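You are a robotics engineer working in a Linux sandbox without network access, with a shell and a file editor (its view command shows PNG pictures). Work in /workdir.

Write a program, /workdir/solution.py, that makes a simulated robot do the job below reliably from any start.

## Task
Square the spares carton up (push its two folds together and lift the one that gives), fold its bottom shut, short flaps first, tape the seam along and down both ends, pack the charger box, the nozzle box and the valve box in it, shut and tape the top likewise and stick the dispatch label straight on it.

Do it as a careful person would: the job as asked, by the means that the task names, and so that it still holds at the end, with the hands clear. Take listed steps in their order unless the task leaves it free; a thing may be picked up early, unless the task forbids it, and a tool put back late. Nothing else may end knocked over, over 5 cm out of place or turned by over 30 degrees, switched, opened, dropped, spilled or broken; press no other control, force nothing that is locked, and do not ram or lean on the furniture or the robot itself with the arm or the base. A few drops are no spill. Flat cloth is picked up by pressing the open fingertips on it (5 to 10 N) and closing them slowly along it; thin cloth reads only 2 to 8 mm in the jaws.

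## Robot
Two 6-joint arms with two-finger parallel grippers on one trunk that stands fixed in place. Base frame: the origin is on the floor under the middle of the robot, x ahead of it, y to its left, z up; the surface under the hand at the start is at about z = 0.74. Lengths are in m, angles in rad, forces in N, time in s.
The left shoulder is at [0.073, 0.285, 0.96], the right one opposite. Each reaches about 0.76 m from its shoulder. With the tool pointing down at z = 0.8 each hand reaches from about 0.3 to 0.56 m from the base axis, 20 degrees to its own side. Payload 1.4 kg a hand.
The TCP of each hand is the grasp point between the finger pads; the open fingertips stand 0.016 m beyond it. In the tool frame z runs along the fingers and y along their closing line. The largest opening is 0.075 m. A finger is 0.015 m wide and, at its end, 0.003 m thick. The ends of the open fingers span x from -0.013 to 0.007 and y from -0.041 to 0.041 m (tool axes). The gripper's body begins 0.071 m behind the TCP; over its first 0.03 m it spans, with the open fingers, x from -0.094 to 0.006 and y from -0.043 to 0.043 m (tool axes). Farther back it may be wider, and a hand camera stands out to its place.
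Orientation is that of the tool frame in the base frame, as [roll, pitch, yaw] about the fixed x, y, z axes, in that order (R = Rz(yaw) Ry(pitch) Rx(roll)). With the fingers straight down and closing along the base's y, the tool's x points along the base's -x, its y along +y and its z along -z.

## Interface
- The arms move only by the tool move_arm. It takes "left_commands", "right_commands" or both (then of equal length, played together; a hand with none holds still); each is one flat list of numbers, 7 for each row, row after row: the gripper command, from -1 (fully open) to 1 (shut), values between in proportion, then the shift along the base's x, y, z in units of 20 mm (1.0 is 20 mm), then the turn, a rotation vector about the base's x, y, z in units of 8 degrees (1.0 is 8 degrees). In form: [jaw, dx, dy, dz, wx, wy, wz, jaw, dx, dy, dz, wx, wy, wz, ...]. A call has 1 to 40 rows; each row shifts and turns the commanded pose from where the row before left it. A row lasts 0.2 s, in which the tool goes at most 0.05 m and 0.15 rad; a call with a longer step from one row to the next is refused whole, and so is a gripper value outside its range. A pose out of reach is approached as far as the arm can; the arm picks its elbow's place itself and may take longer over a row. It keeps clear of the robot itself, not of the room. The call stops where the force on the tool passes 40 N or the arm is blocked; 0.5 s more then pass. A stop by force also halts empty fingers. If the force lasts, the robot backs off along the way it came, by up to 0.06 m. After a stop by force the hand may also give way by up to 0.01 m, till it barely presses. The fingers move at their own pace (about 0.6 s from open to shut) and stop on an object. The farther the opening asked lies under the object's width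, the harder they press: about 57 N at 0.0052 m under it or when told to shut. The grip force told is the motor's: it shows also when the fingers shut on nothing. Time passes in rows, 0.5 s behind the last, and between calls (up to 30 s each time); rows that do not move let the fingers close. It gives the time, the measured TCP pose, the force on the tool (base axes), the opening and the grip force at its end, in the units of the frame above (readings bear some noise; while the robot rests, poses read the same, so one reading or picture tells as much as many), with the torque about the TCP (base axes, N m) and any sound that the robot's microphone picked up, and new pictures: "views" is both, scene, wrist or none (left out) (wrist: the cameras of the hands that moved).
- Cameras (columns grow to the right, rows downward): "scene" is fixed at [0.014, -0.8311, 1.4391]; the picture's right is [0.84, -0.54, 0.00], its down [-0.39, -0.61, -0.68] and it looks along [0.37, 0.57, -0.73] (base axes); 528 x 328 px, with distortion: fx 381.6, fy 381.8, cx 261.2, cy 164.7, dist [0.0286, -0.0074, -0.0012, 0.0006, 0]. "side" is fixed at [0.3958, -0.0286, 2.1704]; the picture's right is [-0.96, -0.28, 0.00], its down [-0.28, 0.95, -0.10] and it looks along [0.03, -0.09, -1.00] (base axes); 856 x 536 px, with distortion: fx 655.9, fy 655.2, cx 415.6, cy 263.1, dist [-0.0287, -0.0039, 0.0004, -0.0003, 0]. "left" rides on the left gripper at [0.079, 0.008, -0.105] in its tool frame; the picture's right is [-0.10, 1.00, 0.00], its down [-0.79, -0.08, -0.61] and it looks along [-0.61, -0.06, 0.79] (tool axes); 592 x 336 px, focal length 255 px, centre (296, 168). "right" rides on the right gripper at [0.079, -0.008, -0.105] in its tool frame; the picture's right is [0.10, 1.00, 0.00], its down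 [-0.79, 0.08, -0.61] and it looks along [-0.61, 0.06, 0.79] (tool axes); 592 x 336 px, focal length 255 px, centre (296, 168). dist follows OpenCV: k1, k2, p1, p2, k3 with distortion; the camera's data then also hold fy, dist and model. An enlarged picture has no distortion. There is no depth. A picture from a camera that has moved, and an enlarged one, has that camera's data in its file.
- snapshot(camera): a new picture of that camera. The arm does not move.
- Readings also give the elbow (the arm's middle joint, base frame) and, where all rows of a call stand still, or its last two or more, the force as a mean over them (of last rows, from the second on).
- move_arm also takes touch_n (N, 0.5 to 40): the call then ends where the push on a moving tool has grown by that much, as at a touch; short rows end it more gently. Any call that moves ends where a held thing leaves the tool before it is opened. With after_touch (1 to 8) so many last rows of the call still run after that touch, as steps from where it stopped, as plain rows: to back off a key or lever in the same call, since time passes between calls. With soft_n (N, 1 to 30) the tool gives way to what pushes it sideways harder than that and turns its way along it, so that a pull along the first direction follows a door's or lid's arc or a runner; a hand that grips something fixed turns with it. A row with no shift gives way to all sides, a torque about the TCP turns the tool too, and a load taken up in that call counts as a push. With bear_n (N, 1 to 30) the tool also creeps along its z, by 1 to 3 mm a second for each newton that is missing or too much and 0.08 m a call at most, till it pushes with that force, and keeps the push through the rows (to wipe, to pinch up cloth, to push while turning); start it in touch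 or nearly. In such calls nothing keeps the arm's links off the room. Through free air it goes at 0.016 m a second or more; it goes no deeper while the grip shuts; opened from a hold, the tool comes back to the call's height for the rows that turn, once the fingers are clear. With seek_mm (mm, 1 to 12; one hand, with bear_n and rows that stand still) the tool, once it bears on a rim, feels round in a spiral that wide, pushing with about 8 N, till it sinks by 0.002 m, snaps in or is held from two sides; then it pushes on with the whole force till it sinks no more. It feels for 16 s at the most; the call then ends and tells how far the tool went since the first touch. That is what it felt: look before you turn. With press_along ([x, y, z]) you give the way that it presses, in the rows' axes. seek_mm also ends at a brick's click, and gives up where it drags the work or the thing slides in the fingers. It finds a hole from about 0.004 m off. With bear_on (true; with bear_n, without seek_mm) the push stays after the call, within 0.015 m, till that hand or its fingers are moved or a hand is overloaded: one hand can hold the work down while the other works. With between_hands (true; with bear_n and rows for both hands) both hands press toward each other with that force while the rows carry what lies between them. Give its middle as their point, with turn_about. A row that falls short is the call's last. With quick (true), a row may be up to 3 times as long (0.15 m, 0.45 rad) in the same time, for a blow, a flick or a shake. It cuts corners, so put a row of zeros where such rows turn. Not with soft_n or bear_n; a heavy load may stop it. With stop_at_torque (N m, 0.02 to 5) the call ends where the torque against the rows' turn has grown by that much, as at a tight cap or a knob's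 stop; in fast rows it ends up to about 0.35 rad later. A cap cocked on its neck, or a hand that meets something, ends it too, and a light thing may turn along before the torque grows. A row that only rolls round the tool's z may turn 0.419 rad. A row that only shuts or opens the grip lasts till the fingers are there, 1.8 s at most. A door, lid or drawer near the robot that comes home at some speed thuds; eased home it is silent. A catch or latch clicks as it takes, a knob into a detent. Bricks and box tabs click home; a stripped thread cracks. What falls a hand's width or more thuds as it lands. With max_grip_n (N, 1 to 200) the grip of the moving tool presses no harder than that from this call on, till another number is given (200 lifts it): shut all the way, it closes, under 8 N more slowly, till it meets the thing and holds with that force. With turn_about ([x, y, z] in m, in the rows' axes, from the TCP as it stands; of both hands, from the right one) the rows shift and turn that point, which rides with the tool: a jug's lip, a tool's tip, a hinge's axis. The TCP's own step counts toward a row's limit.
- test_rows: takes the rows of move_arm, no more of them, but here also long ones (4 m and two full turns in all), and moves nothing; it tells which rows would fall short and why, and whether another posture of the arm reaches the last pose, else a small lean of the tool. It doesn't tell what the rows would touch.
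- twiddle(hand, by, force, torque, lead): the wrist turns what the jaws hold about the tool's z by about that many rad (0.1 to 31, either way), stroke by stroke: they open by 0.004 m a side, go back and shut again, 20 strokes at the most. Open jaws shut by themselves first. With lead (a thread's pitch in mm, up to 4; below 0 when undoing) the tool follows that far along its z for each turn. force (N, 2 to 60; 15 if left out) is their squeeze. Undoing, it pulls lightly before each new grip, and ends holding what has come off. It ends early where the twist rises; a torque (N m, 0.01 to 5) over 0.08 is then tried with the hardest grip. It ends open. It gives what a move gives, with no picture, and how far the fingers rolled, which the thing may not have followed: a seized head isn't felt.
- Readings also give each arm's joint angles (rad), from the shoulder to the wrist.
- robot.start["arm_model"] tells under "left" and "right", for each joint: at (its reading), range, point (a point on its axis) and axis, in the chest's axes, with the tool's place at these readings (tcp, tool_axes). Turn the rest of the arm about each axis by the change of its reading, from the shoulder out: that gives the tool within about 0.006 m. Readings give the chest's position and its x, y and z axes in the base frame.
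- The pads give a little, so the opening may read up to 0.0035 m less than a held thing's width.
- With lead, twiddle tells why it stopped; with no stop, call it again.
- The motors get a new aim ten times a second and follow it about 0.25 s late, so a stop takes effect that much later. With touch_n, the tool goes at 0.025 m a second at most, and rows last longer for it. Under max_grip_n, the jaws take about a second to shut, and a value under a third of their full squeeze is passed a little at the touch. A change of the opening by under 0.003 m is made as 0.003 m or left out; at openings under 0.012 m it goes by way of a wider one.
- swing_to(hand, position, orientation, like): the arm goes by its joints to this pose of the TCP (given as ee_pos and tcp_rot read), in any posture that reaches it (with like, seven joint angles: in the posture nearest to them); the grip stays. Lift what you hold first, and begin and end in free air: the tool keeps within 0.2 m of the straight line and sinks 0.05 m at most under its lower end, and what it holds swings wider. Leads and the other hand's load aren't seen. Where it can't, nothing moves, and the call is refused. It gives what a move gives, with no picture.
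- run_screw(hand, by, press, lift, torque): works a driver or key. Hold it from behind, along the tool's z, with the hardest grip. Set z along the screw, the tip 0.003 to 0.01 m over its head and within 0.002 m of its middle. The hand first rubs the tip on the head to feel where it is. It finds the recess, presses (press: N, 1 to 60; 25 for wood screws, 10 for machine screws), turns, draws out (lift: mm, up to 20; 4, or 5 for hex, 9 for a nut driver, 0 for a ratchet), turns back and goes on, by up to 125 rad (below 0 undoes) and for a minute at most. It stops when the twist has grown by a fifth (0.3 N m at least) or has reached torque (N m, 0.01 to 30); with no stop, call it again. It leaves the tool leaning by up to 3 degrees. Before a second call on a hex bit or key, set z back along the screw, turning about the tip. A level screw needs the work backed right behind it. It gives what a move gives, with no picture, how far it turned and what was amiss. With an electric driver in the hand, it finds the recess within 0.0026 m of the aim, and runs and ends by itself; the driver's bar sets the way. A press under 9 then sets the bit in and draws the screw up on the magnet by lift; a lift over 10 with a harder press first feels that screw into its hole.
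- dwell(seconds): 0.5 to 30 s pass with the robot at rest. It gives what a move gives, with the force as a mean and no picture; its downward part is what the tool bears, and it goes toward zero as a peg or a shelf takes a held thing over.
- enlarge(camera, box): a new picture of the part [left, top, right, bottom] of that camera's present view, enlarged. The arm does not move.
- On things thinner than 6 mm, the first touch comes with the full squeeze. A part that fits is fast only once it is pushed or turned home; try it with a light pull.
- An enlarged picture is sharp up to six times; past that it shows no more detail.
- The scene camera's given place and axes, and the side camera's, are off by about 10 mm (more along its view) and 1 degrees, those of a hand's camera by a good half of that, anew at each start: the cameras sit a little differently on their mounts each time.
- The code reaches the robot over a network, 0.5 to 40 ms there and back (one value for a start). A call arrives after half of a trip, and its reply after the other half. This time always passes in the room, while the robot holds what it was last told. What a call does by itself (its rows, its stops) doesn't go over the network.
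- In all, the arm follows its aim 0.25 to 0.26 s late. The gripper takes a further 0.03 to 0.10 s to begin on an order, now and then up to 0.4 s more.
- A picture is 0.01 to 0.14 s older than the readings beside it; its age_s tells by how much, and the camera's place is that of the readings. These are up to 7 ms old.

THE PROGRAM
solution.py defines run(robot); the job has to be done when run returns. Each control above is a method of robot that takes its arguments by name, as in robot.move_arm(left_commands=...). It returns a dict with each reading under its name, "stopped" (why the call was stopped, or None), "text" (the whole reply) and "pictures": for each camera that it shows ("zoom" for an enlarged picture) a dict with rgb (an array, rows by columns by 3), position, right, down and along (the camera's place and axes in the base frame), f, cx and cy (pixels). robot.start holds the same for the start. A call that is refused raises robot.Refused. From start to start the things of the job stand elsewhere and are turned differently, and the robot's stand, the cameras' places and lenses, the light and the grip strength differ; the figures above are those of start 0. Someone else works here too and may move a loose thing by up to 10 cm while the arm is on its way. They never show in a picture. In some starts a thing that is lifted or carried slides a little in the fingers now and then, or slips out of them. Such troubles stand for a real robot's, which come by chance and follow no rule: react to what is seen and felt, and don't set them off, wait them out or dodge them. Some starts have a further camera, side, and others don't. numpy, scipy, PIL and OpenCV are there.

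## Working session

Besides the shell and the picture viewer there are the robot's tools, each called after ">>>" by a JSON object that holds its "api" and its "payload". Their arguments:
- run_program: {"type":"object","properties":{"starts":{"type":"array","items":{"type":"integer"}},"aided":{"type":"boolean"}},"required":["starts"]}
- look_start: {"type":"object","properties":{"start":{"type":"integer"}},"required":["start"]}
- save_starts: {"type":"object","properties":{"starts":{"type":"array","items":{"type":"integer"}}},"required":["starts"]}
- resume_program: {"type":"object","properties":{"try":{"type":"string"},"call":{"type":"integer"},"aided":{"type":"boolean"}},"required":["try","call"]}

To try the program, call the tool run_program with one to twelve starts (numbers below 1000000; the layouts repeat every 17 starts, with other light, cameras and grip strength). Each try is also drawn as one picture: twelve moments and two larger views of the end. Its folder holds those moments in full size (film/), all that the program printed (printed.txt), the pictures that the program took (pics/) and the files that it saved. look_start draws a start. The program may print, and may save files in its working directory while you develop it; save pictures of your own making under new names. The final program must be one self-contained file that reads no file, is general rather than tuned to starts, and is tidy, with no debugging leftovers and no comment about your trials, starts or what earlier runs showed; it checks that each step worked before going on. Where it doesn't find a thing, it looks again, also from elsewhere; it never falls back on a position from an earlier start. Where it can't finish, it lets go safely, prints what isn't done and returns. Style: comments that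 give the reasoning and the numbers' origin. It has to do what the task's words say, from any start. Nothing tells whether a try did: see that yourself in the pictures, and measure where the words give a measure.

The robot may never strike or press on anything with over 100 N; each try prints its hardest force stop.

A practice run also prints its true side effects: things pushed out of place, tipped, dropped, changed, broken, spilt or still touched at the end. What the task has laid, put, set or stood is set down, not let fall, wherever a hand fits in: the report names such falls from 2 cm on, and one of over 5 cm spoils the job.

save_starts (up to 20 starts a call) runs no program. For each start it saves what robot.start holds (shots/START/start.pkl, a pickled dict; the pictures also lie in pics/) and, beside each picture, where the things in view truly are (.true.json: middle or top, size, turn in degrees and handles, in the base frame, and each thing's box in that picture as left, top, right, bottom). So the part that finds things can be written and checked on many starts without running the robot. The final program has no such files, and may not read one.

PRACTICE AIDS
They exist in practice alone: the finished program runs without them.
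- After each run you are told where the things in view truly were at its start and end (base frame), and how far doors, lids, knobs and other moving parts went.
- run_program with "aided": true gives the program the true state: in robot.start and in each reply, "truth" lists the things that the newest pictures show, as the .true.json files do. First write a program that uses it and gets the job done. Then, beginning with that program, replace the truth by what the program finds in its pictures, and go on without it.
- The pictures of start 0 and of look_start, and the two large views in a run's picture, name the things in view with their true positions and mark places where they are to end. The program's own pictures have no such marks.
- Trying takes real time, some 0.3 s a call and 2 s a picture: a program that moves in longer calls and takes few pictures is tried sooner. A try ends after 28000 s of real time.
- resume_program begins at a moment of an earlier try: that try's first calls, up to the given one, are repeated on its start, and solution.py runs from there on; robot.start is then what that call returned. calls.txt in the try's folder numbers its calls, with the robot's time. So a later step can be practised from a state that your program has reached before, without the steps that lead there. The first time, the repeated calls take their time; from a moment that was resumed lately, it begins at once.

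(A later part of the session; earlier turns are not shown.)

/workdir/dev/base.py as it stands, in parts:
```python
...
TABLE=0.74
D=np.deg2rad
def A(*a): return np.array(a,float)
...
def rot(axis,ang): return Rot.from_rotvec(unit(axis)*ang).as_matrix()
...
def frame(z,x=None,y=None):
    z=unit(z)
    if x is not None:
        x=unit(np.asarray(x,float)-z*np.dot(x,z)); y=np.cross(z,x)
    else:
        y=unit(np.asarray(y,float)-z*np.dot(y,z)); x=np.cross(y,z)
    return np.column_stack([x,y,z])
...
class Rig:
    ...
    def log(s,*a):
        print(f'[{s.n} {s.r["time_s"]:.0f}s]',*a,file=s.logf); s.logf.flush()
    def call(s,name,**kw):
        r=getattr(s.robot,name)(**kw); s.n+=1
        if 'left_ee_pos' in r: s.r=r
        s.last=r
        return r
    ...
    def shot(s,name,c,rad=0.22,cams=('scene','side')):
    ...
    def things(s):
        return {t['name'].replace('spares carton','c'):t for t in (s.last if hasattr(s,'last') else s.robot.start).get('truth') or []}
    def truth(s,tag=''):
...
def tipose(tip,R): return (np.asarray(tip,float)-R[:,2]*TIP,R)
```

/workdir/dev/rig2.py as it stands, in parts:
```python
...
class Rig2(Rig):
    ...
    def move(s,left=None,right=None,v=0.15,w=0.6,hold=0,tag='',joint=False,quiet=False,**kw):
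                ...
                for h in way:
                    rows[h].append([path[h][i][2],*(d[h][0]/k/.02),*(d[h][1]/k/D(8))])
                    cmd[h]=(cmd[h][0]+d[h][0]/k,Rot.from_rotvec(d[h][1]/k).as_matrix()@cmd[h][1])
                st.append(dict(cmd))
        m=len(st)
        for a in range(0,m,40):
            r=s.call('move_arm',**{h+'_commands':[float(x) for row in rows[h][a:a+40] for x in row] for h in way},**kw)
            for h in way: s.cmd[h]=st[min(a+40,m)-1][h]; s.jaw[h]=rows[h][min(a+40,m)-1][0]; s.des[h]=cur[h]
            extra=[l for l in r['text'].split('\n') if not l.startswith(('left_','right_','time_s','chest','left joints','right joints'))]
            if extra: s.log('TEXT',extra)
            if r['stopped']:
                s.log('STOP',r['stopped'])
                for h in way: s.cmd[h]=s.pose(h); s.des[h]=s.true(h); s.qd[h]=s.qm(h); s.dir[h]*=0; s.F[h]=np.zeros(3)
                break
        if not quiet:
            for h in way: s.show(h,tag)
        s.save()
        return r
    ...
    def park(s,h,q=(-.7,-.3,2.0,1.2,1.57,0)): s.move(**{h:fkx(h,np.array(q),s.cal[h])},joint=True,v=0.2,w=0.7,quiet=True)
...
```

```bash
cd /workdir; dev/l 3 150
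```

```text
/workdir/runs/014_start10 9
[0 0s] WARN {'left J4'}
[1 4s]  l [ 0.443 -0.016  0.872] err [ 18 -16  -4] deg [-5.7 -7.6 -0.4] F [ 1 -1  1] w0.0 q [0.68 1.16 0.43 1.44 1.67 0.63]
[1 4s]  r [ 0.426 -0.446  0.877] err [1 1 1] deg [-0.2 -0.6 -0. ] F [-5  3  0] w0.0 q [-0.4   0.69  1.31  1.14  1.45 -0.39]
[1 4s] WARN {'left reach', 'left J4'}
[2 6s]  l [0.418 0.004 0.762] err [ -7   4 -13] deg [1.5 1.2 0.2] F [ 4 -2  0] w0.0 q [0.68 1.3  0.62 1.3  1.67 0.64]
[2 6s]  r [ 0.424 -0.446  0.777] err [-1  1  1] deg [0.2 0.2 0.3] F [0 1 2] w0.0 q [-0.4   0.84  1.48  0.85  1.45 -0.4 ]
[3 7s]  l [ 0.423 -0.     0.753] err [-2  0  3] deg [ 0.4 -0.3  0.2] F [ 7 -4  6] w0.0 q [0.68 1.3  0.64 1.25 1.67 0.64]
[3 7s]  r [ 0.426 -0.447  0.758] err [1 0 4] deg [-0.1 -0.5  0.3] F [0 0 4] w0.0 q [-0.4   0.87  1.5   0.78  1.45 -0.4 ]
[4 7s] T down c:[0.445, -0.135, 0.742] y-90 t0 lw:2.0 lbf:0.0 bw:178.0 ltf:0.0 red tape gun:[0.479, -0.576, 0.769] y10 t0 fbf:0.0 bbf:0.0 ftf:0.0 btf:
[5 9s]  l [ 0.427 -0.022  0.753] err [  2 -10   3] deg [-2.  -1.5  0.3] F [-3  9  4] w0.0 q [0.7  1.37 0.48 1.29 1.65 0.66]
[5 9s]  r [ 0.426 -0.434  0.759] err [ 1 -1  1] deg [ 0.7 -0.7 -0.5] F [  3 -10   1] w0.0 q [-0.38  0.86  1.53  0.77  1.44 -0.36]
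[6 9s] T F6 c:[0.445, -0.141, 0.742] y-90 t0 lw:2.0 lbf:0.0 bw:178.0 ltf:0.0 bbf:0.0 fbf:0.0 red tape gun:[0.479, -0.576, 0.769] y10 t0 ftf:0.0 btf:0.
[7 10s]  l [ 0.429 -0.025  0.754] err [  4 -14   4] deg [-2.2 -1.7  0.3] F [7 6 6] w0.0 q [0.71 1.43 0.37 1.35 1.65 0.67]
[7 10s]  r [ 0.426 -0.431  0.759] err [1 2 1] deg [ 1.  -0.7 -0.3] F [  2 -15   0] w0.0 q [-0.37  0.86  1.53  0.77  1.43 -0.36]
[8 10s] T F12 c:[0.445, -0.141, 0.742] y-90 t0 lw:2.0 lbf:0.0 bw:178.0 ltf:0.0 bbf:0.0 fbf:0.0 red tape gun:[0.479, -0.576, 0.769] y10 t0 ftf:0.0 btf:
[9 12s] TEXT ['stops so far: 1', 'stopped in row 4 (left hand): the arm was blocked (hand on something outside); the commanded pose is now the measure
[9 12s] STOP stopped in row 4 (left hand): the arm was blocked (hand on something outside); the commanded pose is now the measured one
[9 12s]  l [ 0.436 -0.027  0.761] err [0 0 0] deg [0. 0. 0.] F [ 2 -1  2] w0.0 q [0.7  1.43 0.33 1.36 1.65 0.66]
[9 12s]  r [ 0.426 -0.435  0.759] err [0 0 0] deg [0. 0. 0.] F [-1 -1  0] w0.0 q [-0.38  0.86  1.53  0.77  1.44 -0.36]
[10 12s] T F18 c:[0.445, -0.141, 0.742] y-90 t0 lw:2.0 lbf:0.0 bw:178.0 ltf:0.0 bbf:0.0 fbf:0.0 red tape gun:[0.479, -0.576, 0.769] y10 t0 ftf:0.0 btf
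[11 14s] TEXT ['stops so far: 2', 'stopped in row 8 (left hand): the arm was blocked (hand on something outside); the commanded pose is now the measur
[11 14s] STOP stopped in row 8 (left hand): the arm was blocked (hand on something outside); the commanded pose is now the measured one
[11 14s]  l [ 0.429 -0.021  0.754] err [0 0 0] deg [0. 0. 0.] F [-3  3  0] w0.0 q [0.7  1.39 0.44 1.31 1.65 0.65]
[11 14s]  r [ 0.425 -0.435  0.759] err [0 0 0] deg [0. 0. 0.] F [-1 -2  1] w0.0 q [-0.38  0.86  1.53  0.77  1.44 -0.36]
[12 14s] T F24 c:[0.446, -0.141, 0.742] y-90 t0 lw:2.0 lbf:0.0 bw:178.0 ltf:0.0 bbf:0.0 fbf:0.0 red tape gun:[0.479, -0.576, 0.769] y10 t0 ftf:0.1 btf
[13 17s] TEXT ['stops so far: 3', 'stopped in row 9 (left hand): the arm was blocked (hand on something outside); the commanded pose is now the measur
[13 17s] STOP stopped in row 9 (left hand): the arm was blocked (hand on something outside); the commanded pose is now the measured one
[13 17s]  l [ 0.441 -0.031  0.763] err [0 0 0] deg [0. 0. 0.] F [-2  2  1] w0.0 q [0.7  1.4  0.39 1.3  1.66 0.65]
[13 17s]  r [ 0.426 -0.433  0.759] err [0 0 0] deg [0. 0. 0.] F [-1 -1 -1] w0.0 q [-0.37  0.86  1.52  0.78  1.44 -0.36]
[14 17s] T F29 c:[0.447, -0.14, 0.742] y-90 t0 lw:2.0 lbf:0.0 bw:178.0 ltf:0.0 bbf:0.0 fbf:0.0 red tape gun:[0.479, -0.576, 0.769] y10 t0 ftf:0.1 btf:
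[15 19s] TEXT ['stops so far: 3']
[15 19s]  r [ 0.425 -0.433  0.759] err [ 0 -1 -6] deg [-0.8  0.4 -0.1] F [ 4 -5 -3] w0.0 q [-0.36  0.86  1.52  0.78  1.47 -0.35]
[16 19s] T z0.01 c:[0.447, -0.138, 0.744] y-91 t1 lw:2.0 lbf:0.0 bw:178.0 ltf:0.0 bbf:0.0 fbf:0.0 red tape gun:[0.479, -0.576, 0.769] y10 t0 ftf:0.1 b
[17 20s] TEXT ['stops so far: 3']
[17 20s]  r [ 0.421 -0.432  0.767] err [-4  0 -9] deg [-0.8  1.4 -0.1] F [-1 -4 -3] w0.0 q [-0.36  0.84  1.52  0.81  1.47 -0.35]
[18 20s] T z0.02 c:[0.446, -0.138, 0.746] y-91 t2 lw:2.0 lbf:0.0 bw:178.0 ltf:0.0 bbf:0.0 fbf:0.0 red tape gun:[0.479, -0.576, 0.769] y10 t0 ftf:0.1 b
[19 22s] TEXT ['stops so far: 3']
[19 22s]  r [ 0.421 -0.431  0.787] err [-4  1 -9] deg [-0.6  1.6 -0.1] F [ 0 -3 -3] w0.0 q [-0.36  0.8   1.5   0.87  1.47 -0.35]
[20 22s] T z0.04 c:[0.446, -0.138, 0.752] y-91 t4 lw:2.0 lbf:0.0 bw:178.0 ltf:0.0 bbf:0.0 fbf:0.0 red tape gun:[0.479, -0.576, 0.769] y10 t0 ftf:0.1 b
```

View /workdir/pics/sheet.png

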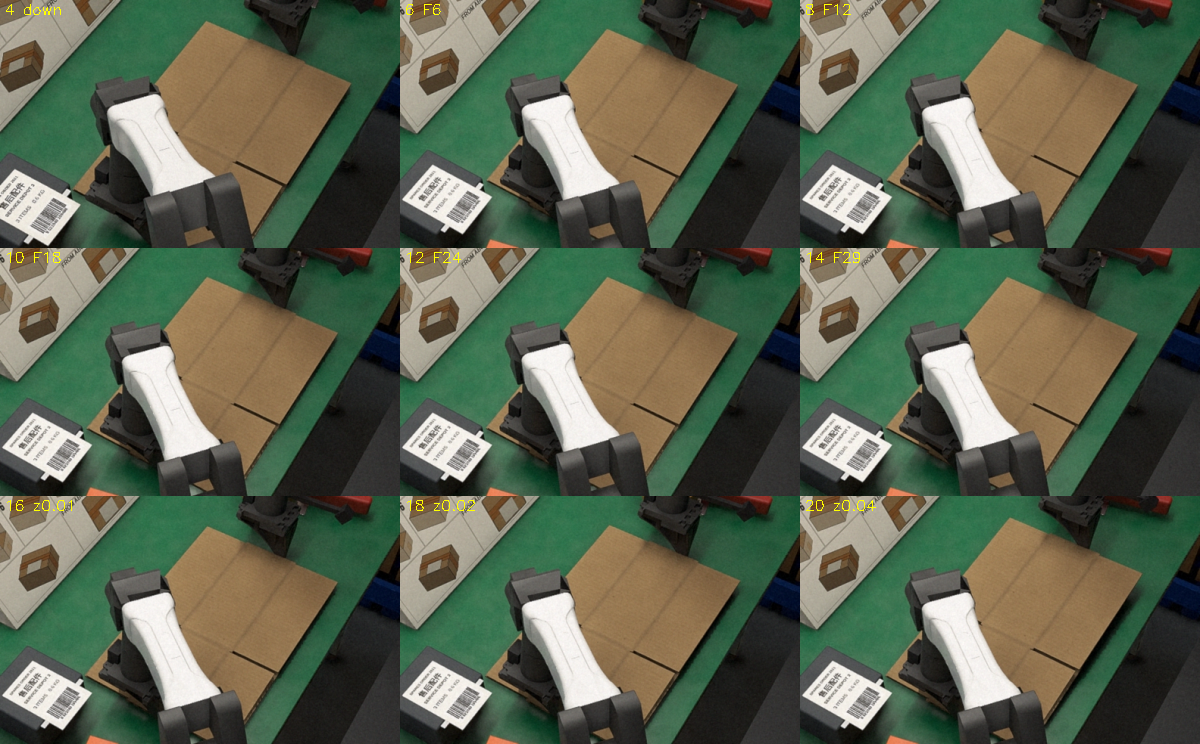

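```bash
cd /workdir; python3 - <<'E'
s=open('dev/rig2.py').read()
s=s.replace("if not l.startswith(('left_','right_','time_s','chest','left joints','right joints'))]","if not l.startswith(('left_','right_','time_s','chest','left joints','right joints','stops so far','stopped in'))]")
s=s.replace("s.log('STOP',r['stopped'])","s.log('STOP',r['stopped'][:70])")
open('dev/rig2.py','w').write(s)
E
cat > solution.py <<'E'
import sys; sys.path.insert(0,'/workdir/dev')
from rig2 import *
def run(robot):
    g=Rig2(robot,10)
    def where():
        g.call('snapshot',camera='side'); T=g.things()
        t=T.get('c') or T['c front bottom flap']; a=D(T['c']['yaw']); u=A(np.cos(a),np.sin(a),0); w=np.cross(Z,u); c=np.array(t['centre']); c[2]=TABLE
        return c,u,w,T
    first=True
    for ll,lr in((-5,10),(10,0),(-15,-10),(40,25)):
        c,u,w,T=where(); g.mem['c']=(c,u,w)
        P0=c-0.122*u-0.01*w; P1=c+0.12*u-0.01*w
        RL=rot(w,D(-ll))@rot(u,D(30))@frame(-Z,x=-w)
        RR=rot(w,D(lr))@rot(u,D(10))@frame(-Z,x=-w)
        g.log('VARIANT',ll,lr,RL[:,2],RR[:,2])
        tl=P0-u*0.015; tr=P1+u*0.19
        g.move(left=(*tipose(tl+Z*0.06,RL),1,np.zeros(3)),right=(*tipose(tr+Z*0.06,RR),1,np.zeros(3)),joint=first,v=0.2,quiet=True); first=False
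        g.move(left=tipose(tl+Z*0.0,RL),right=tipose(tr-Z*0.002,RR),v=0.06,quiet=True)
        g.move(left=(*tipose(P0-u*0.004,RL),None,u*6-Z*4),right=(*tipose(P1+u*0.176-Z*0.002,RR),None,-u*6),v=0.03,quiet=True)
        for F in(10,17,24,30):
            r=g.move(left=(*tipose(P0-u*0.004,RL),None,u*F-Z*5),right=(*tipose(P1+u*0.176+Z*0.02,RR),None,-u*F+Z*F*.05),v=0.03,hold=2,quiet=F<20)
            T=where()[3]; lw=T.get('c left wall',{'now':2})['now']; g.log('F',F,lw,T['c']['tilt'])
            if lw>5: g.shot('open',c+u*0.08,0.22); return
            if r['stopped']: break
        g.shot('v%d %d'%(ll,lr),c+u*0.08,0.22,('scene',))
        g.move(left=(*tipose(P0-u*0.004,RL),None,u*3),right=(*tipose(P1+u*0.176,RR),None,-u*3),v=0.05,quiet=True)
        g.move(left=(*tipose(tl-u*0.01+Z*0.005,RL),1,np.zeros(3)),right=(*tipose(tr+Z*0.005,RR),1,np.zeros(3)),v=0.1,quiet=True)
        g.move(left=tipose(tl+Z*0.06,RL),right=tipose(tr+Z*0.06,RR),v=0.2,quiet=True)
E
```

```text
(no output)
```

>>> {"api": "run_program", "payload": {"starts": [10], "aided": true}}

```text
start 10: the program ran to its end; ended at 24 s after 26 calls; force stops 0; side effects: spares carton is still touched; spares carton back is still touched; spares carton left is still touched; picture: runs/015_start10/film.png
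truly, at the start (base frame, m): spares carton middle [0.445, -0.135, 0.742], turned -90.0 degrees; charger box middle [0.581, 0.213, 0.76], turned -68.0 degrees; spares carton inside top [0.4, -0.135, 0.828], turned -90.0 degrees; nozzle box middle [0.454, 0.089, 0.756], turned -167.0 degrees; valve box middle [0.403, 0.227, 0.758], turned -20.0 degrees; dispatch label middle [0.58, 0.07, 0.815], turned -90.0 degrees; spares carton front bottom flap middle [0.351, -0.135, 0.742], turned to 0.0 degrees (shut 90.0, open 0.0); spares carton left bottom flap middle [0.355, -0.1, 0.749], turned to 0.0 degrees (shut 90.0, open 0.0); spares carton back bottom flap middle [0.351, -0.305, 0.752], turned to 0.0 degrees (shut 90.0, open 0.0); spares carton left wall middle [0.445, -0.1, 0.749], turned to 2.0 degrees (shut 90.0, open 0.0); spares carton back wall middle [0.445, -0.305, 0.752], turned to 178.0 degrees (shut 90.0, open 0.0); spares carton front top flap middle [0.539, -0.135, 0.742], turned to 0.0 degrees (shut 90.0, open 0.0); spares carton left top flap middle [0.535, -0.1, 0.749], turned to 0.0 degrees (shut 90.0, open 0.0); spares carton back top flap middle [0.539, -0.305, 0.752], turned to 0.0 degrees (shut 90.0, open 0.0); label feeder middle [0.606, 0.07, 0.777], turned -90.0 degrees; red tape gun middle [0.479, -0.576, 0.769], turned 10.0 degrees
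truly, at the end (base frame, m): spares carton middle [0.445, -0.142, 0.744], turned -89.0 degrees; charger box middle [0.581, 0.213, 0.76], turned -68.0 degrees; spares carton inside top [0.401, -0.142, 0.831], turned -89.0 degrees; nozzle box middle [0.454, 0.089, 0.756], turned -167.0 degrees; valve box middle [0.403, 0.227, 0.758], turned -20.0 degrees; dispatch label middle [0.58, 0.07, 0.815], turned -90.0 degrees; spares carton left wall middle [0.445, -0.107, 0.756], turned to 5.9 degrees (shut 90.0, open 0.0); spares carton right bottom flap middle [0.36, -0.349, 0.756], turned to -0.0 degrees (shut 90.0, open 0.0); spares carton left bottom flap middle [0.355, -0.108, 0.756], turned to -0.0 degrees (shut 90.0, open 0.0); spares carton back wall middle [0.449, -0.311, 0.768], turned to 174.1 degrees (shut 90.0, open 0.0); spares carton left top flap middle [0.534, -0.105, 0.756], turned to -0.0 degrees (shut 90.0, open 0.0); spares carton back bottom flap middle [0.355, -0.313, 0.768], turned to -0.0 degrees (shut 90.0, open 0.0); spares carton front bottom flap middle [0.351, -0.144, 0.744], turned to 0.0 degrees (shut 90.0, open 0.0); red tape gun middle [0.479, -0.576, 0.769], turned 10.0 degrees; spares carton front top flap middle [0.539, -0.14, 0.744], turned to 0.0 degrees (shut 90.0, open 0.0); spares carton back top flap middle [0.543, -0.309, 0.768], turned to -0.0 degrees (shut 90.0, open 0.0)
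truly, parts that move: spares carton front bottom flap turns from 90 (shut) to 0 (open) degrees: 0 at the start, 0 to 0 on the way, 0 at the end; spares carton left bottom flap turns from 90 (shut) to 0 (open) degrees: 0 at the start, 0 to 0 on the way, -0 at the end; spares carton back bottom flap turns from 90 (shut) to 0 (open) degrees: 0 at the start, 0 to 0 on the way, -0 at the end; spares carton left wall turns from 90 (shut) to 0 (open) degrees: 2 at the start, 2 to 5.9 on the way, 5.9 at the end; spares carton back wall turns from 90 (shut) to 0 (open) degrees: 178 at the start, 174.1 to 178 on the way, 174.1 at the end; spares carton front top flap turns from 90 (shut) to 0 (open) degrees: 0 at the start, 0 to 0 on the way, 0 at the end; spares carton left top flap turns from 90 (shut) to 0 (open) degrees: 0 at the start, 0 to 0 on the way, -0 at the end; spares carton back top flap turns from 90 (shut) to 0 (open) degrees: 0 at the start, 0 to 0 on the way, -0 at the end
```

```bash
cd /workdir; dev/l 4 130
```

```text
/workdir/runs/015_start10 2
[1 0s] VARIANT -5 10 [ 0.5    0.075 -0.863] [ 0.174  0.171 -0.97 ]
[6 8s] F 10 2.0 2
[8 10s] F 17 2.0 2
[9 12s] STOP stopped in row 4 (left hand): the arm was blocked (hand on something o
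[9 12s]  l [ 0.423 -0.021  0.756] err [0 0 0] deg [0. 0. 0.] F [0 2 1] w0.0 q [0.82 0.85 1.52 0.38 1.95 0.68]
[9 12s]  r [ 0.434 -0.435  0.776] err [0 0 0] deg [0. 0. 0.] F [ 0 -2 -1] w0.0 q [-0.41  0.73  1.66  0.62  1.34 -0.36]
[10 12s] F 24 2.0 2
[11 12s] T v-5 10 c:[0.445, -0.141, 0.746] y-89 t2 lw:2.0 lbf:0.0 bw:178.0 ltf:0.0 fbf:0.0 bbf:0.0 red tape gun:[0.479, -0.576, 0.
[15 15s] VARIANT 10 0 [ 0.5   -0.15  -0.853] [ 0.174  0.    -0.985]
[20 20s] F 10 2.0 2
[22 22s] F 17 2.0 2
[23 24s] STOP stopped in row 4 (left hand): the arm was blocked (hand on something o
[23 24s]  l [ 0.424 -0.02   0.754] err [0 0 0] deg [0. 0. 0.] F [-1  1  1] w0.0 q [0.74 0.75 1.78 0.05 1.75 0.7 ]
[23 24s]  r [ 0.433 -0.435  0.778] err [0 0 0] deg [0. 0. 0.] F [ 0 -1  0] w0.0 q [-0.33  0.67  1.75  0.52  1.54 -0.31]
[24 24s] F 24 5.9 1
[26 24s] T open c:[0.445, -0.142, 0.744] y-89 t1 lw:5.9 lbf:-0.0 bw:174.1 ltf:-0.0 bbf:-0.0 fbf:0.0 red tape gun:[0.479, -0.576, 0
```

```bash
cd /workdir; cat > solution.py <<'E'
import sys; sys.path.insert(0,'/workdir/dev')
from rig2 import *
def run(robot):
    g=Rig2(robot,10,'/workdir/runs/015_start10/state_26.pkl')
    c,u,w=g.mem['c']; c=A(0.445,-0.142,0.74)
    P0=c-0.122*u-0.01*w; P1=c+0.12*u-0.01*w
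    RL=rot(w,D(-10))@rot(u,D(30))@frame(-Z,x=-w); RL2=rot(w,D(-35))@rot(u,D(20))@frame(-Z,x=-w)
    def RR(th): return rot(w,D(th*0.3))@rot(u,D(10+th*0.2))@frame(-Z,x=-w)
    def arc(th,F): 
        return (*tipose(P1+0.17*(u*np.cos(D(th))+Z*np.sin(D(th)))+u*0.006-Z*(0.008+th*0.0001),RR(th)),None,-u*F)
    def lw():
        g.call('snapshot',camera='side'); g.truth()
    g.move(left=(*tipose(P0-u*0.004,RL),None,u*10-Z*3),right=arc(9,10),v=0.03); lw()
    g.move(left=[(*tipose(P0-u*0.004,RL),None,u*7-Z*3),(*tipose(P0-u*0.004,RL2),None,u*3-Z*3)],right=[arc(15,7),arc(30,4)],v=0.05); lw()
    g.move(right=[arc(45,3),arc(60,2),arc(75,1),arc(90,1)],v=0.08); g.shot('90',c+Z*0.08,0.22)
    g.move(right=[arc(60,0)],v=0.08); lw()
    g.move(right=[arc(90,1),arc(105,1)],v=0.08); lw()
    g.move(right=[arc(75,0),arc(60,0)],v=0.08); lw()
    g.call('dwell',seconds=10); g.shot('back',c+Z*0.08,0.22)
E
```

```text
(no output)
```

>>> {"api": "resume_program", "payload": {"try": "runs/015_start10", "call": 26, "aided": true}}

```text
start 10: the program ran to its end; ended at 47 s after 16 calls; force stops 0; side effects: spares carton right is still touched; picture: runs/016_start10/film.png
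truly, at the start (base frame, m): spares carton middle [0.445, -0.135, 0.742], turned -90.0 degrees; charger box middle [0.581, 0.213, 0.76], turned -68.0 degrees; spares carton inside top [0.4, -0.135, 0.828], turned -90.0 degrees; nozzle box middle [0.454, 0.089, 0.756], turned -167.0 degrees; valve box middle [0.403, 0.227, 0.758], turned -20.0 degrees; dispatch label middle [0.58, 0.07, 0.815], turned -90.0 degrees; spares carton front bottom flap middle [0.351, -0.135, 0.742], turned to 0.0 degrees (shut 90.0, open 0.0); spares carton left bottom flap middle [0.355, -0.1, 0.749], turned to 0.0 degrees (shut 90.0, open 0.0); spares carton back bottom flap middle [0.351, -0.305, 0.752], turned to 0.0 degrees (shut 90.0, open 0.0); spares carton left wall middle [0.445, -0.1, 0.749], turned to 2.0 degrees (shut 90.0, open 0.0); spares carton back wall middle [0.445, -0.305, 0.752], turned to 178.0 degrees (shut 90.0, open 0.0); spares carton front top flap middle [0.539, -0.135, 0.742], turned to 0.0 degrees (shut 90.0, open 0.0); spares carton left top flap middle [0.535, -0.1, 0.749], turned to 0.0 degrees (shut 90.0, open 0.0); spares carton back top flap middle [0.539, -0.305, 0.752], turned to 0.0 degrees (shut 90.0, open 0.0); label feeder middle [0.606, 0.07, 0.777], turned -90.0 degrees; red tape gun middle [0.479, -0.576, 0.769], turned 10.0 degrees
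truly, at the end (base frame, m): spares carton middle [0.45, -0.149, 0.742], turned -88.0 degrees; charger box middle [0.581, 0.213, 0.76], turned -68.0 degrees; spares carton inside top [0.406, -0.151, 0.828], turned -88.0 degrees; nozzle box middle [0.454, 0.089, 0.756], turned -167.0 degrees; valve box middle [0.403, 0.227, 0.758], turned -20.0 degrees; dispatch label middle [0.58, 0.07, 0.815], turned -90.0 degrees; spares carton right wall middle [0.456, -0.306, 0.82], turned to 65.1 degrees (shut 90.0, open 0.0); spares carton left wall middle [0.447, -0.063, 0.822], turned to 65.1 degrees (shut 90.0, open 0.0); spares carton right bottom flap middle [0.366, -0.31, 0.82], turned to -0.0 degrees (shut 90.0, open 0.0); spares carton left bottom flap middle [0.357, -0.066, 0.822], turned to 0.0 degrees (shut 90.0, open 0.0); spares carton back wall middle [0.453, -0.22, 0.9], turned to 114.9 degrees (shut 90.0, open 0.0); spares carton left top flap middle [0.537, -0.06, 0.822], turned to 0.0 degrees (shut 90.0, open 0.0); spares carton back bottom flap middle [0.359, -0.224, 0.9], turned to 0.0 degrees (shut 90.0, open 0.0); spares carton right top flap middle [0.546, -0.303, 0.82], turned to -0.1 degrees (shut 90.0, open 0.0); spares carton front bottom flap middle [0.357, -0.152, 0.742], turned to 1.0 degrees (shut 90.0, open 0.0); spares carton front top flap middle [0.544, -0.146, 0.742], turned to 0.9 degrees (shut 90.0, open 0.0)
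truly, parts that move: spares carton front bottom flap turns from 90 (shut) to 0 (open) degrees: 0 at the start, 0 to 1 on the way, 1 at the end; spares carton left bottom flap turns from 90 (shut) to 0 (open) degrees: 0 at the start, 0 to 0 on the way, 0 at the end; spares carton back bottom flap turns from 90 (shut) to 0 (open) degrees: 0 at the start, 0 to 0 on the way, 0 at the end; spares carton left wall turns from 90 (shut) to 0 (open) degrees: 2 at the start, 2 to 114.8 on the way, 65.1 at the end; spares carton back wall turns from 90 (shut) to 0 (open) degrees: 178 at the start, 65.2 to 178 on the way, 114.9 at the end; spares carton front top flap turns from 90 (shut) to 0 (open) degrees: 0 at the start, 0 to 0.9 on the way, 0.9 at the end; spares carton left top flap turns from 90 (shut) to 0 (open) degrees: 0 at the start, 0 to 0 on the way, 0 at the end; spares carton back top flap turns from 90 (shut) to 0 (open) degrees: 0 at the start, 0 to 0.1 on the way, 0.1 at the end
```

```bash
cd /workdir; dev/l 1 130
```

```text
/workdir/runs/016_start10 2
[27 25s]  l [ 0.425 -0.02   0.754] err [-2 -7  0] deg [-1.3  0.3 -1.1] F [-5 14  4] w0.0 q [0.74 0.75 1.78 0.06 1.75 0.68]
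[27 25s]  r [ 0.426 -0.431  0.768] err [-6  6 -6] deg [0.  1.5 1.1] F [  2 -10  -1] w0.0 q [-0.36  0.68  1.8   0.48  1.47 -0.35]
[28 25s] T  c:[0.443, -0.141, 0.742] y-90 t0 lw:4.9 lbf:-0.0 bw:175.1 ltf:-0.0 bbf:-0.0 fbf:0.0 red tape gun:[0.479, -0.576, 0.769
[29 27s]  l [ 0.427 -0.008  0.75 ] err [-2 -1 -2] deg [0.3 0.6 0.9] F [1 4 5] w0.0 q [ 0.55  0.76  1.93 -0.23  1.28  0.73]
[29 27s]  r [ 0.43  -0.422  0.825] err [-1 -5 -4] deg [-1.7  0.7 -0.2] F [ 4 -8  0] w0.0 q [-0.38  0.52  1.79  0.59  1.37 -0.32]
[30 27s] T  c:[0.446, -0.135, 0.76] y-89 t8 lw:4.9 lbf:-0.0 bw:175.1 ltf:-0.0 bbf:-0.0 fbf:0.0 ftf:0.0 red tape gun:[0.479, -0.576
[31 30s]  r [ 0.427 -0.268  0.902] err [ 0  6 -4] deg [0.5 0.5 0.8] F [ 4 -4  0] w0.0 q [-0.14  0.17  2.06  0.41  1.08  0.11]
[33 30s] T 90 c:[0.447, -0.137, 0.745] y-88 t2 rw:89.8 lw:89.8 rbf:-0.0 lbf:0.0 ltf:0.0 rtf:-0.1 bw:90.2 bbf:0.0 fbf:1.0 ftf:0.8
[34 31s]  r [ 0.427 -0.35   0.887] err [-2  7 -1] deg [0.7 0.2 0.5] F [-4  1 -1] w0.0 q [-0.3   0.3   1.88  0.63  1.17 -0.17]
[35 31s] T  c:[0.447, -0.138, 0.744] y-89 t1 lw:59.9 rw:59.9 rbf:-0.0 lbf:0.0 bw:120.1 ltf:0.0 rtf:-0.1 bbf:0.0 fbf:1.0 ftf:0.8
[36 34s]  r [ 0.43  -0.228  0.896] err [ 4  3 -1] deg [ 0.3 -0.7  0.7] F [ 4 -4  0] w0.0 q [-0.05  0.13  2.19  0.18  1.07  0.27]
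[37 34s] T  c:[0.45, -0.153, 0.746] y-88 t2 rw:114.8 lw:114.8 rbf:-0.0 lbf:0.0 ltf:0.0 rtf:-0.1 bw:65.2 bbf:0.0 fbf:1.0 ftf:0.9
[38 36s]  r [ 0.427 -0.349  0.888] err [-2  8  1] deg [ 1.1 -0.   0.6] F [-4  2 -1] w0.0 q [-0.3   0.3   1.88  0.63  1.16 -0.17]
[39 36s] T  c:[0.45, -0.149, 0.742] y-88 t0 rw:65.6 lw:65.6 rbf:-0.0 lbf:0.0 bw:114.4 ltf:0.0 bbf:0.0 rtf:-0.1 fbf:1.0 btf:0.1
[42 47s] T back c:[0.45, -0.149, 0.742] y-88 t0 rw:65.1 lw:65.1 rbf:-0.0 lbf:0.0 bw:114.9 ltf:0.0 bbf:0.0 rtf:-0.1 fbf:1.0 ftf:0.9
```

View /workdir/pics/sheet.png

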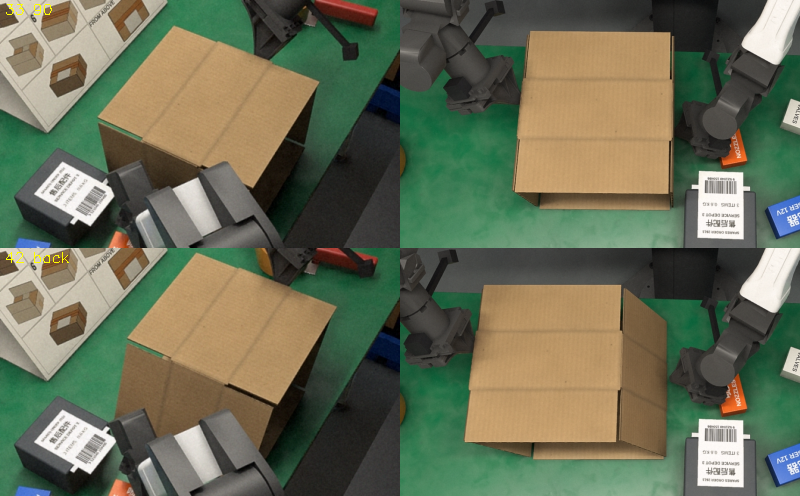

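```bash
cd /workdir; cat > solution.py <<'E'
import sys; sys.path.insert(0,'/workdir/dev')
from rig2 import *
def run(robot):
    g=Rig2(robot,10,'/workdir/runs/016_start10/state_42.pkl')
    c,u,w=g.mem['c']; c=A(0.45,-0.149,0.74)
    P0=c-0.122*u-0.01*w; P1=c+0.12*u-0.01*w
    def RR(th): return rot(w,D(min(th,90)*0.3))@rot(u,D(10+min(th,90)*0.2))@frame(-Z,x=-w)
    def arc(th,r=0.17):
        return (*tipose(P1+r*(u*np.cos(D(th))+Z*np.sin(D(th)))+u*0.006-Z*(0.008+min(th,90)*0.0001),RR(th)),None,np.zeros(3))
    def lw(tag):
        g.call('snapshot',camera='side'); T=g.things(); g.log(tag,[(n,t['now']) for n,t in T.items() if 'wall' in n][:1],T.get('c'))
    g.move(right=[arc(45,.19),arc(30,.2),arc(15,.21)],v=0.06,quiet=True); lw('free')
    g.call('dwell',seconds=5); lw('free5')
    g.move(right=[arc(15),arc(30),arc(45),arc(60),arc(75),arc(90),arc(100)],v=0.1,quiet=True); lw('100')
    g.call('dwell',seconds=20); lw('100 held')
    g.move(right=[arc(90),arc(75),arc(60,.18),arc(45,.19),arc(30,.2),arc(15,.21)],v=0.06,quiet=True); lw('free')
    g.shot('free',c+Z*0.08,0.22)
E
```

```text
(no output)
```

>>> {"api": "resume_program", "payload": {"try": "runs/016_start10", "call": 42, "aided": true}}

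```text
start 10: the program ran to its end; ended at 86 s after 12 calls; force stops 0; side effects: none; picture: runs/017_start10/film.png
truly, at the start (base frame, m): spares carton middle [0.445, -0.135, 0.742], turned -90.0 degrees; charger box middle [0.581, 0.213, 0.76], turned -68.0 degrees; spares carton inside top [0.4, -0.135, 0.828], turned -90.0 degrees; nozzle box middle [0.454, 0.089, 0.756], turned -167.0 degrees; valve box middle [0.403, 0.227, 0.758], turned -20.0 degrees; dispatch label middle [0.58, 0.07, 0.815], turned -90.0 degrees; spares carton front bottom flap middle [0.351, -0.135, 0.742], turned to 0.0 degrees (shut 90.0, open 0.0); spares carton left bottom flap middle [0.355, -0.1, 0.749], turned to 0.0 degrees (shut 90.0, open 0.0); spares carton back bottom flap middle [0.351, -0.305, 0.752], turned to 0.0 degrees (shut 90.0, open 0.0); spares carton left wall middle [0.445, -0.1, 0.749], turned to 2.0 degrees (shut 90.0, open 0.0); spares carton back wall middle [0.445, -0.305, 0.752], turned to 178.0 degrees (shut 90.0, open 0.0); spares carton front top flap middle [0.539, -0.135, 0.742], turned to 0.0 degrees (shut 90.0, open 0.0); spares carton left top flap middle [0.535, -0.1, 0.749], turned to 0.0 degrees (shut 90.0, open 0.0); spares carton back top flap middle [0.539, -0.305, 0.752], turned to 0.0 degrees (shut 90.0, open 0.0); label feeder middle [0.606, 0.07, 0.777], turned -90.0 degrees; red tape gun middle [0.479, -0.576, 0.769], turned 10.0 degrees
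truly, at the end (base frame, m): spares carton middle [0.451, -0.145, 0.742], turned -88.0 degrees; charger box middle [0.581, 0.213, 0.76], turned -68.0 degrees; spares carton inside top [0.406, -0.147, 0.828], turned -88.0 degrees; nozzle box middle [0.454, 0.089, 0.756], turned -167.0 degrees; valve box middle [0.403, 0.227, 0.758], turned -20.0 degrees; dispatch label middle [0.58, 0.07, 0.815], turned -90.0 degrees; spares carton left wall middle [0.449, -0.087, 0.802], turned to 41.6 degrees (shut 90.0, open 0.0); spares carton left bottom flap middle [0.359, -0.091, 0.802], turned to 0.0 degrees (shut 90.0, open 0.0); red tape gun middle [0.479, -0.576, 0.769], turned 10.0 degrees; spares carton right wall middle [0.458, -0.33, 0.799], turned to 41.6 degrees (shut 90.0, open 0.0); spares carton left top flap middle [0.539, -0.084, 0.802], turned to 0.0 degrees (shut 90.0, open 0.0); spares carton right bottom flap middle [0.368, -0.333, 0.799], turned to -0.0 degrees (shut 90.0, open 0.0); spares carton front bottom flap middle [0.357, -0.149, 0.742], turned to 0.9 degrees (shut 90.0, open 0.0); spares carton front top flap middle [0.545, -0.142, 0.742], turned to 0.9 degrees (shut 90.0, open 0.0); spares carton right top flap middle [0.548, -0.326, 0.799], turned to -0.1 degrees (shut 90.0, open 0.0); label feeder middle [0.606, 0.07, 0.777], turned -90.0 degrees
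truly, parts that move: spares carton front bottom flap turns from 90 (shut) to 0 (open) degrees: 0 at the start, 0 to 1 on the way, 0.9 at the end; spares carton left bottom flap turns from 90 (shut) to 0 (open) degrees: 0 at the start, 0 to 0 on the way, 0 at the end; spares carton back bottom flap turns from 90 (shut) to 0 (open) degrees: 0 at the start, 0 to 0 on the way, 0 at the end; spares carton left wall turns from 90 (shut) to 0 (open) degrees: 2 at the start, 2 to 114.8 on the way, 41.6 at the end; spares carton back wall turns from 90 (shut) to 0 (open) degrees: 178 at the start, 65.2 to 178 on the way, 138.4 at the end; spares carton front top flap turns from 90 (shut) to 0 (open) degrees: 0 at the start, 0 to 0.9 on the way, 0.9 at the end; spares carton left top flap turns from 90 (shut) to 0 (open) degrees: 0 at the start, 0 to 0 on the way, 0 at the end; spares carton back top flap turns from 90 (shut) to 0 (open) degrees: 0 at the start, 0 to 0.1 on the way, 0.1 at the end
```

```bash
cd /workdir; dev/l 1 170
```

```text
/workdir/runs/017_start10 1
[44 50s] free [('c left wall', 41.6)] {'name': 'spares carton', 'centre': [0.45, -0.149, 0.742], 'size': [0.24, 0.101, 0.004], 'yaw': -88.0, 'tilt': 0, 'foot_top_z': [0.7
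[46 56s] free5 [('c left wall', 41.6)] {'name': 'spares carton', 'centre': [0.45, -0.149, 0.742], 'size': [0.24, 0.101, 0.004], 'yaw': -88.0, 'tilt': 0, 'foot_top_z': [0.
[48 60s] 100 [('c right wall', 102.3)] {'name': 'spares carton', 'centre': [0.452, -0.145, 0.744], 'size': [0.24, 0.101, 0.004], 'yaw': -88.0, 'tilt': 1, 'foot_top_z': [0
[50 81s] 100 held [('c right wall', 102.3)] {'name': 'spares carton', 'centre': [0.452, -0.145, 0.743], 'size': [0.24, 0.101, 0.004], 'yaw': -87.0, 'tilt': 1, 'foot_top_z
[52 86s] free [('c left wall', 41.6)] {'name': 'spares carton', 'centre': [0.451, -0.145, 0.742], 'size': [0.24, 0.101, 0.004], 'yaw': -88.0, 'tilt': 0, 'foot_top_z': [0.
[54 86s] T free c:[0.451, -0.145, 0.742] y-88 t0 lw:41.6 lbf:0.0 red tape gun:[0.479, -0.576, 0.769] y10 t0 ltf:0.0 rbf:-0.0 fbf:0.9 ftf:0.9 rtf:-0.1 bw:138.4
```

```bash
cd /workdir; cat > solution.py <<'E'
import sys; sys.path.insert(0,'/workdir/dev')
from rig2 import *
def run(robot):
    g=Rig2(robot,10,'/workdir/runs/017_start10/state_54.pkl')
    c,u,w=g.mem['c']; c=A(0.451,-0.145,0.74)
    def lw(tag):
        g.call('snapshot',camera='side'); T=g.things(); g.log(tag,[(n,t['now']) for n,t in T.items() if 'wall' in n][:1],[T['c'][k] for k in('centre','yaw','tilt')] if 'c' in T else '')
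    def arc(th,out=0.0):
        e=max(th/2,40); b=u*np.cos(D(e))+Z*np.sin(D(e)); P2=c+0.12*u+Z*0.0035+0.17*(u*np.cos(D(th))+Z*np.sin(D(th)))
        R=rot(w,D(90-e))@frame(-Z,x=-w); R=rot(np.cross(w,b),D(-20))@R if (rot(np.cross(w,b),D(-20))@R)[0,2]>0 else rot(np.cross(w,b),D(20))@R
        return (*tipose(P2+b*(0.005+out-0.0375/np.tan(D(max(th,80)/2))),R),-1,np.zeros(3))
    g.move(right=arc(42,0.06),v=0.1); g.move(right=[arc(42),arc(60),arc(75),arc(90,-.003),arc(100,-.006)],v=0.08); lw('100')
    p,R=g.des['left']; g.move(left=[(p-u*0.02+Z*0.03,R,1,np.zeros(3)),(p-u*0.08+Z*0.12,R)],quiet=True); g.park('left')
    for top in(130,150,168):
        g.move(right=[arc(t,-0.008) for t in range(100,top,10)]+[arc(top,-0.008)],v=0.08); lw('top')
        g.shot('top%d'%top,c+Z*0.08,0.25,('scene',))
        g.move(right=[arc(t) for t in range(top,50,-10)]+[arc(50,0.05)],v=0.08,quiet=True); lw('free')
        g.shot('free',c+Z*0.08,0.25,('scene',))
        g.move(right=[arc(50,0.02),arc(60),arc(75),arc(90,-.003),arc(100,-.006)],v=0.08,quiet=True)
E
```

```text
(no output)
```

>>> {"api": "resume_program", "payload": {"try": "runs/017_start10", "call": 54, "aided": true}}

```text
start 10: the program ran to its end; ended at 121 s after 26 calls; force stops 6, the hardest at 49 N; side effects: spares carton right is still touched; spares carton back is still touched; picture: runs/018_start10/film.png
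truly, at the start (base frame, m): spares carton middle [0.445, -0.135, 0.742], turned -90.0 degrees; charger box middle [0.581, 0.213, 0.76], turned -68.0 degrees; spares carton inside top [0.4, -0.135, 0.828], turned -90.0 degrees; nozzle box middle [0.454, 0.089, 0.756], turned -167.0 degrees; valve box middle [0.403, 0.227, 0.758], turned -20.0 degrees; dispatch label middle [0.58, 0.07, 0.815], turned -90.0 degrees; spares carton front bottom flap middle [0.351, -0.135, 0.742], turned to 0.0 degrees (shut 90.0, open 0.0); spares carton left bottom flap middle [0.355, -0.1, 0.749], turned to 0.0 degrees (shut 90.0, open 0.0); spares carton back bottom flap middle [0.351, -0.305, 0.752], turned to 0.0 degrees (shut 90.0, open 0.0); spares carton left wall middle [0.445, -0.1, 0.749], turned to 2.0 degrees (shut 90.0, open 0.0); spares carton back wall middle [0.445, -0.305, 0.752], turned to 178.0 degrees (shut 90.0, open 0.0); spares carton front top flap middle [0.539, -0.135, 0.742], turned to 0.0 degrees (shut 90.0, open 0.0); spares carton left top flap middle [0.535, -0.1, 0.749], turned to 0.0 degrees (shut 90.0, open 0.0); spares carton back top flap middle [0.539, -0.305, 0.752], turned to 0.0 degrees (shut 90.0, open 0.0); label feeder middle [0.606, 0.07, 0.777], turned -90.0 degrees; red tape gun middle [0.479, -0.576, 0.769], turned 10.0 degrees
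truly, at the end (base frame, m): spares carton middle [0.454, -0.104, 0.754], turned -91.0 degrees; charger box middle [0.581, 0.213, 0.76], turned -68.0 degrees; spares carton inside top [0.41, -0.094, 0.841], turned -91.0 degrees; nozzle box middle [0.454, 0.089, 0.756], turned -167.0 degrees; valve box middle [0.403, 0.227, 0.758], turned -20.0 degrees; dispatch label middle [0.581, 0.072, 0.815], turned -91.0 degrees; spares carton right wall middle [0.453, -0.255, 0.848], turned to 62.8 degrees (shut 90.0, open 0.0); spares carton back wall middle [0.454, -0.165, 0.917], turned to 117.2 degrees (shut 90.0, open 0.0); spares carton right bottom flap middle [0.363, -0.254, 0.848], turned to -0.0 degrees (shut 90.0, open 0.0); spares carton right top flap middle [0.543, -0.256, 0.847], turned to -0.1 degrees (shut 90.0, open 0.0); spares carton back bottom flap middle [0.36, -0.164, 0.916], turned to 1.5 degrees (shut 90.0, open 0.0); spares carton back top flap middle [0.548, -0.166, 0.916], turned to 0.1 degrees (shut 90.0, open 0.0); spares carton front bottom flap middle [0.36, -0.103, 0.755], turned to 0.9 degrees (shut 90.0, open 0.0); spares carton front top flap middle [0.548, -0.105, 0.754], turned to -0.1 degrees (shut 90.0, open 0.0); spares carton left wall middle [0.455, -0.013, 0.824], turned to 62.8 degrees (shut 90.0, open 0.0); spares carton left bottom flap middle [0.365, -0.012, 0.824], turned to 0.0 degrees (shut 90.0, open 0.0)
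truly, parts that move: spares carton front bottom flap turns from 90 (shut) to 0 (open) degrees: 0 at the start, 0 to 1 on the way, 0.9 at the end; spares carton left bottom flap turns from 90 (shut) to 0 (open) degrees: 0 at the start, 0 to 0 on the way, 0 at the end; spares carton back bottom flap turns from 90 (shut) to 0 (open) degrees: 0 at the start, 0 to 2.8 on the way, 1.5 at the end; spares carton left wall turns from 90 (shut) to 0 (open) degrees: 2 at the start, 2 to 102.3 on the way, 62.8 at the end; spares carton back wall turns from 90 (shut) to 0 (open) degrees: 178 at the start, 77.7 to 178 on the way, 117.2 at the end; spares carton front top flap turns from 90 (shut) to 0 (open) degrees: 0 at the start, -0.4 to 3.8 on the way, -0.1 at the end; spares carton left top flap turns from 90 (shut) to 0 (open) degrees: 0 at the start, 0 to 0.7 on the way, 0.7 at the end; spares carton back top flap turns from 90 (shut) to 0 (open) degrees: 0 at the start, 0 to 0.1 on the way, 0.1 at the end
```

```bash
cd /workdir; dev/l 3 130 | grep -v ' T '
```

```text
/workdir/runs/018_start10 6
[55 88s]  r [ 0.445 -0.411  0.878] err [-1  7 -2] deg [-0.1 -0.4  1.1] F [-4  5  1] w74.9 q [-0.58  0.81  1.34  1.17  0.68 -0.53]
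[56 92s]  r [ 0.483 -0.258  0.941] err [ 38 -34  43] deg [ -2.1 -14.2  -2. ] F [ -3 -20  16] w75.2 q [-0.17  0.27  1.88  0.35  0.8
[57 92s] 100 [('c right wall', 57.4)] [[0.473, -0.134, 0.774], -77.0, 15]
[60 98s] STOP stopped in row 5 (right hand): the force on the tool passed its limit 
[60 98s]  r [ 0.475 -0.244  0.961] err [0 0 0] deg [0. 0. 0.] F [-2 -2  3] w74.9 q [-0.1   0.18  1.89  0.4   1.02  0.25]
[61 98s] top [('c right wall', 57.0)] [[0.466, -0.123, 0.785], -81.0, 18]
[63 100s] STOP stopped in row 6 (right hand): the force on the tool passed its limit 
[64 100s] free [('c right wall', 57.2)] [[0.466, -0.121, 0.788], -81.0, 20]
[67 106s] STOP stopped in row 4 (right hand): the force on the tool passed its limit 
[67 106s]  r [ 0.435 -0.255  0.926] err [0 0 0] deg [0. 0. 0.] F [-4 -2  3] w74.9 q [-0.18  0.26  1.89  0.6   0.9   0.15]
[68 106s] top [('c right wall', 56.6)] [[0.459, -0.111, 0.767], -87.0, 11]
[70 108s] STOP stopped in row 5 (right hand): the force on the tool passed its limit 
[71 108s] free [('c right wall', 56.6)] [[0.457, -0.108, 0.771], -88.0, 14]
[74 114s] STOP stopped in row 5 (right hand): the force on the tool passed its limit 
[74 114s]  r [ 0.443 -0.234  0.938] err [0 0 0] deg [0. 0. 0.] F [-3 -3  3] w74.9 q [-0.09  0.22  1.9   0.55  0.97  0.22]
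[75 114s] top [('c right wall', 62.7)] [[0.457, -0.106, 0.767], -88.0, 12]
[77 116s] STOP stopped in row 6 (right hand): the force on the tool passed its limit 
[78 116s] free [('c right wall', 62.8)] [[0.457, -0.105, 0.773], -88.0, 15]
```

View /workdir/pics/sheet.png

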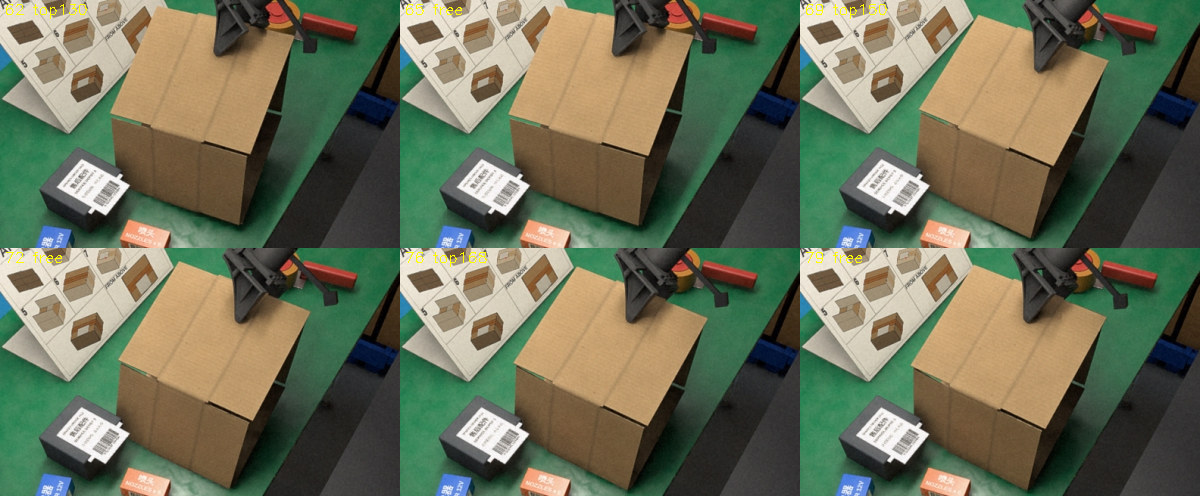

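```bash
cd /workdir; cat > solution.py <<'E'
import sys; sys.path.insert(0,'/workdir/dev')
from rig2 import *
def run(robot):
    g=Rig2(robot,10,'/workdir/runs/017_start10/state_54.pkl')
    c,u,w=g.mem['c']; c=A(0.451,-0.145,0.74)
    def lw(tag):
        g.call('snapshot',camera='side'); T=g.things(); g.log(tag,[(n,t['now']) for n,t in T.items() if 'wall' in n][:1],[T['c'][k] for k in('centre','yaw','tilt')] if 'c' in T else '')
    P1=c+0.12*u-0.01*w
    def RR(th): return rot(w,D(min(th,90)*0.3))@rot(u,D(10+min(th,90)*0.2))@frame(-Z,x=-w)
    def arc(th,r=0.17):
        return (*tipose(P1+r*(u*np.cos(D(th))+Z*np.sin(D(th)))+u*0.006-Z*(0.008+min(th,90)*0.0001),RR(th)),None,np.zeros(3))
    g.move(right=[arc(15),arc(30),arc(45),arc(60),arc(75),arc(90),arc(100)],v=0.1,quiet=True); lw('100')
    RL=frame(A(0.5,-0.6,-0.7),x=-Z)
    def top(th,dz=0): return (*tipose(c+u*0.08+0.17*(u*np.cos(D(th))+Z*np.sin(D(th)))+Z*(0.007+dz)-w*0.02,RL),1,-Z*(4 if dz==0 else 0))
    def side(th): return (*tipose(P1+0.15*(u*np.cos(D(th))+Z*np.sin(D(th)))+u*0.004,RR(th)),None,np.zeros(3))
    g.move(right=[(*tipose(P1+0.145*(u*np.cos(D(103))+Z*np.sin(D(103)))+u*0.004,RR(90)),None,-Z*1)],v=0.02); lw('pre')
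    p,R=g.des['left']; g.move(left=[(p-u*0.03+Z*0.03,R,1,np.zeros(3)),(p-u*0.09+Z*0.2,RL)],quiet=True); lw('left off')
    T=g.things(); th=[t['now'] for n,t in T.items() if 'right wall' in n or 'left wall' in n][0]; c=A(*T['c']['centre'][:2],0.74) if 'c' in T else c
    g.move(left=[top(th,0.04)],quiet=True); g.move(left=[top(th)],v=0.04); lw('left on')
    p,R=g.des['right']; g.move(right=[(p+u*0.1,R,1,np.zeros(3))],quiet=True); g.park('right'); lw('right off')
    for t1 in(130,150,165):
        g.move(left=[top(t) for t in np.linspace(th,t1,6)],v=0.06); lw('top'); th=100
        g.shot('top%d'%t1,c+Z*0.08,0.25,('scene',))
        g.move(left=[top(t) for t in np.linspace(t1,100,6)],v=0.06,quiet=True); lw('back')
        if t1>130:
            g.move(left=top(100,0.04),v=0.03,hold=5,quiet=True); lw('free'); T=g.things()
            th=[t['now'] for n,t in T.items() if 'right wall' in n or 'left wall' in n][0]; c=A(*T['c']['centre'][:2],0.74) if 'c' in T else c
            g.shot('free',c+Z*0.08,0.25,('scene',))
            if t1<160: g.move(left=[top(th,0.03),top(th)],v=0.05)
E
```

```text
(no output)
```

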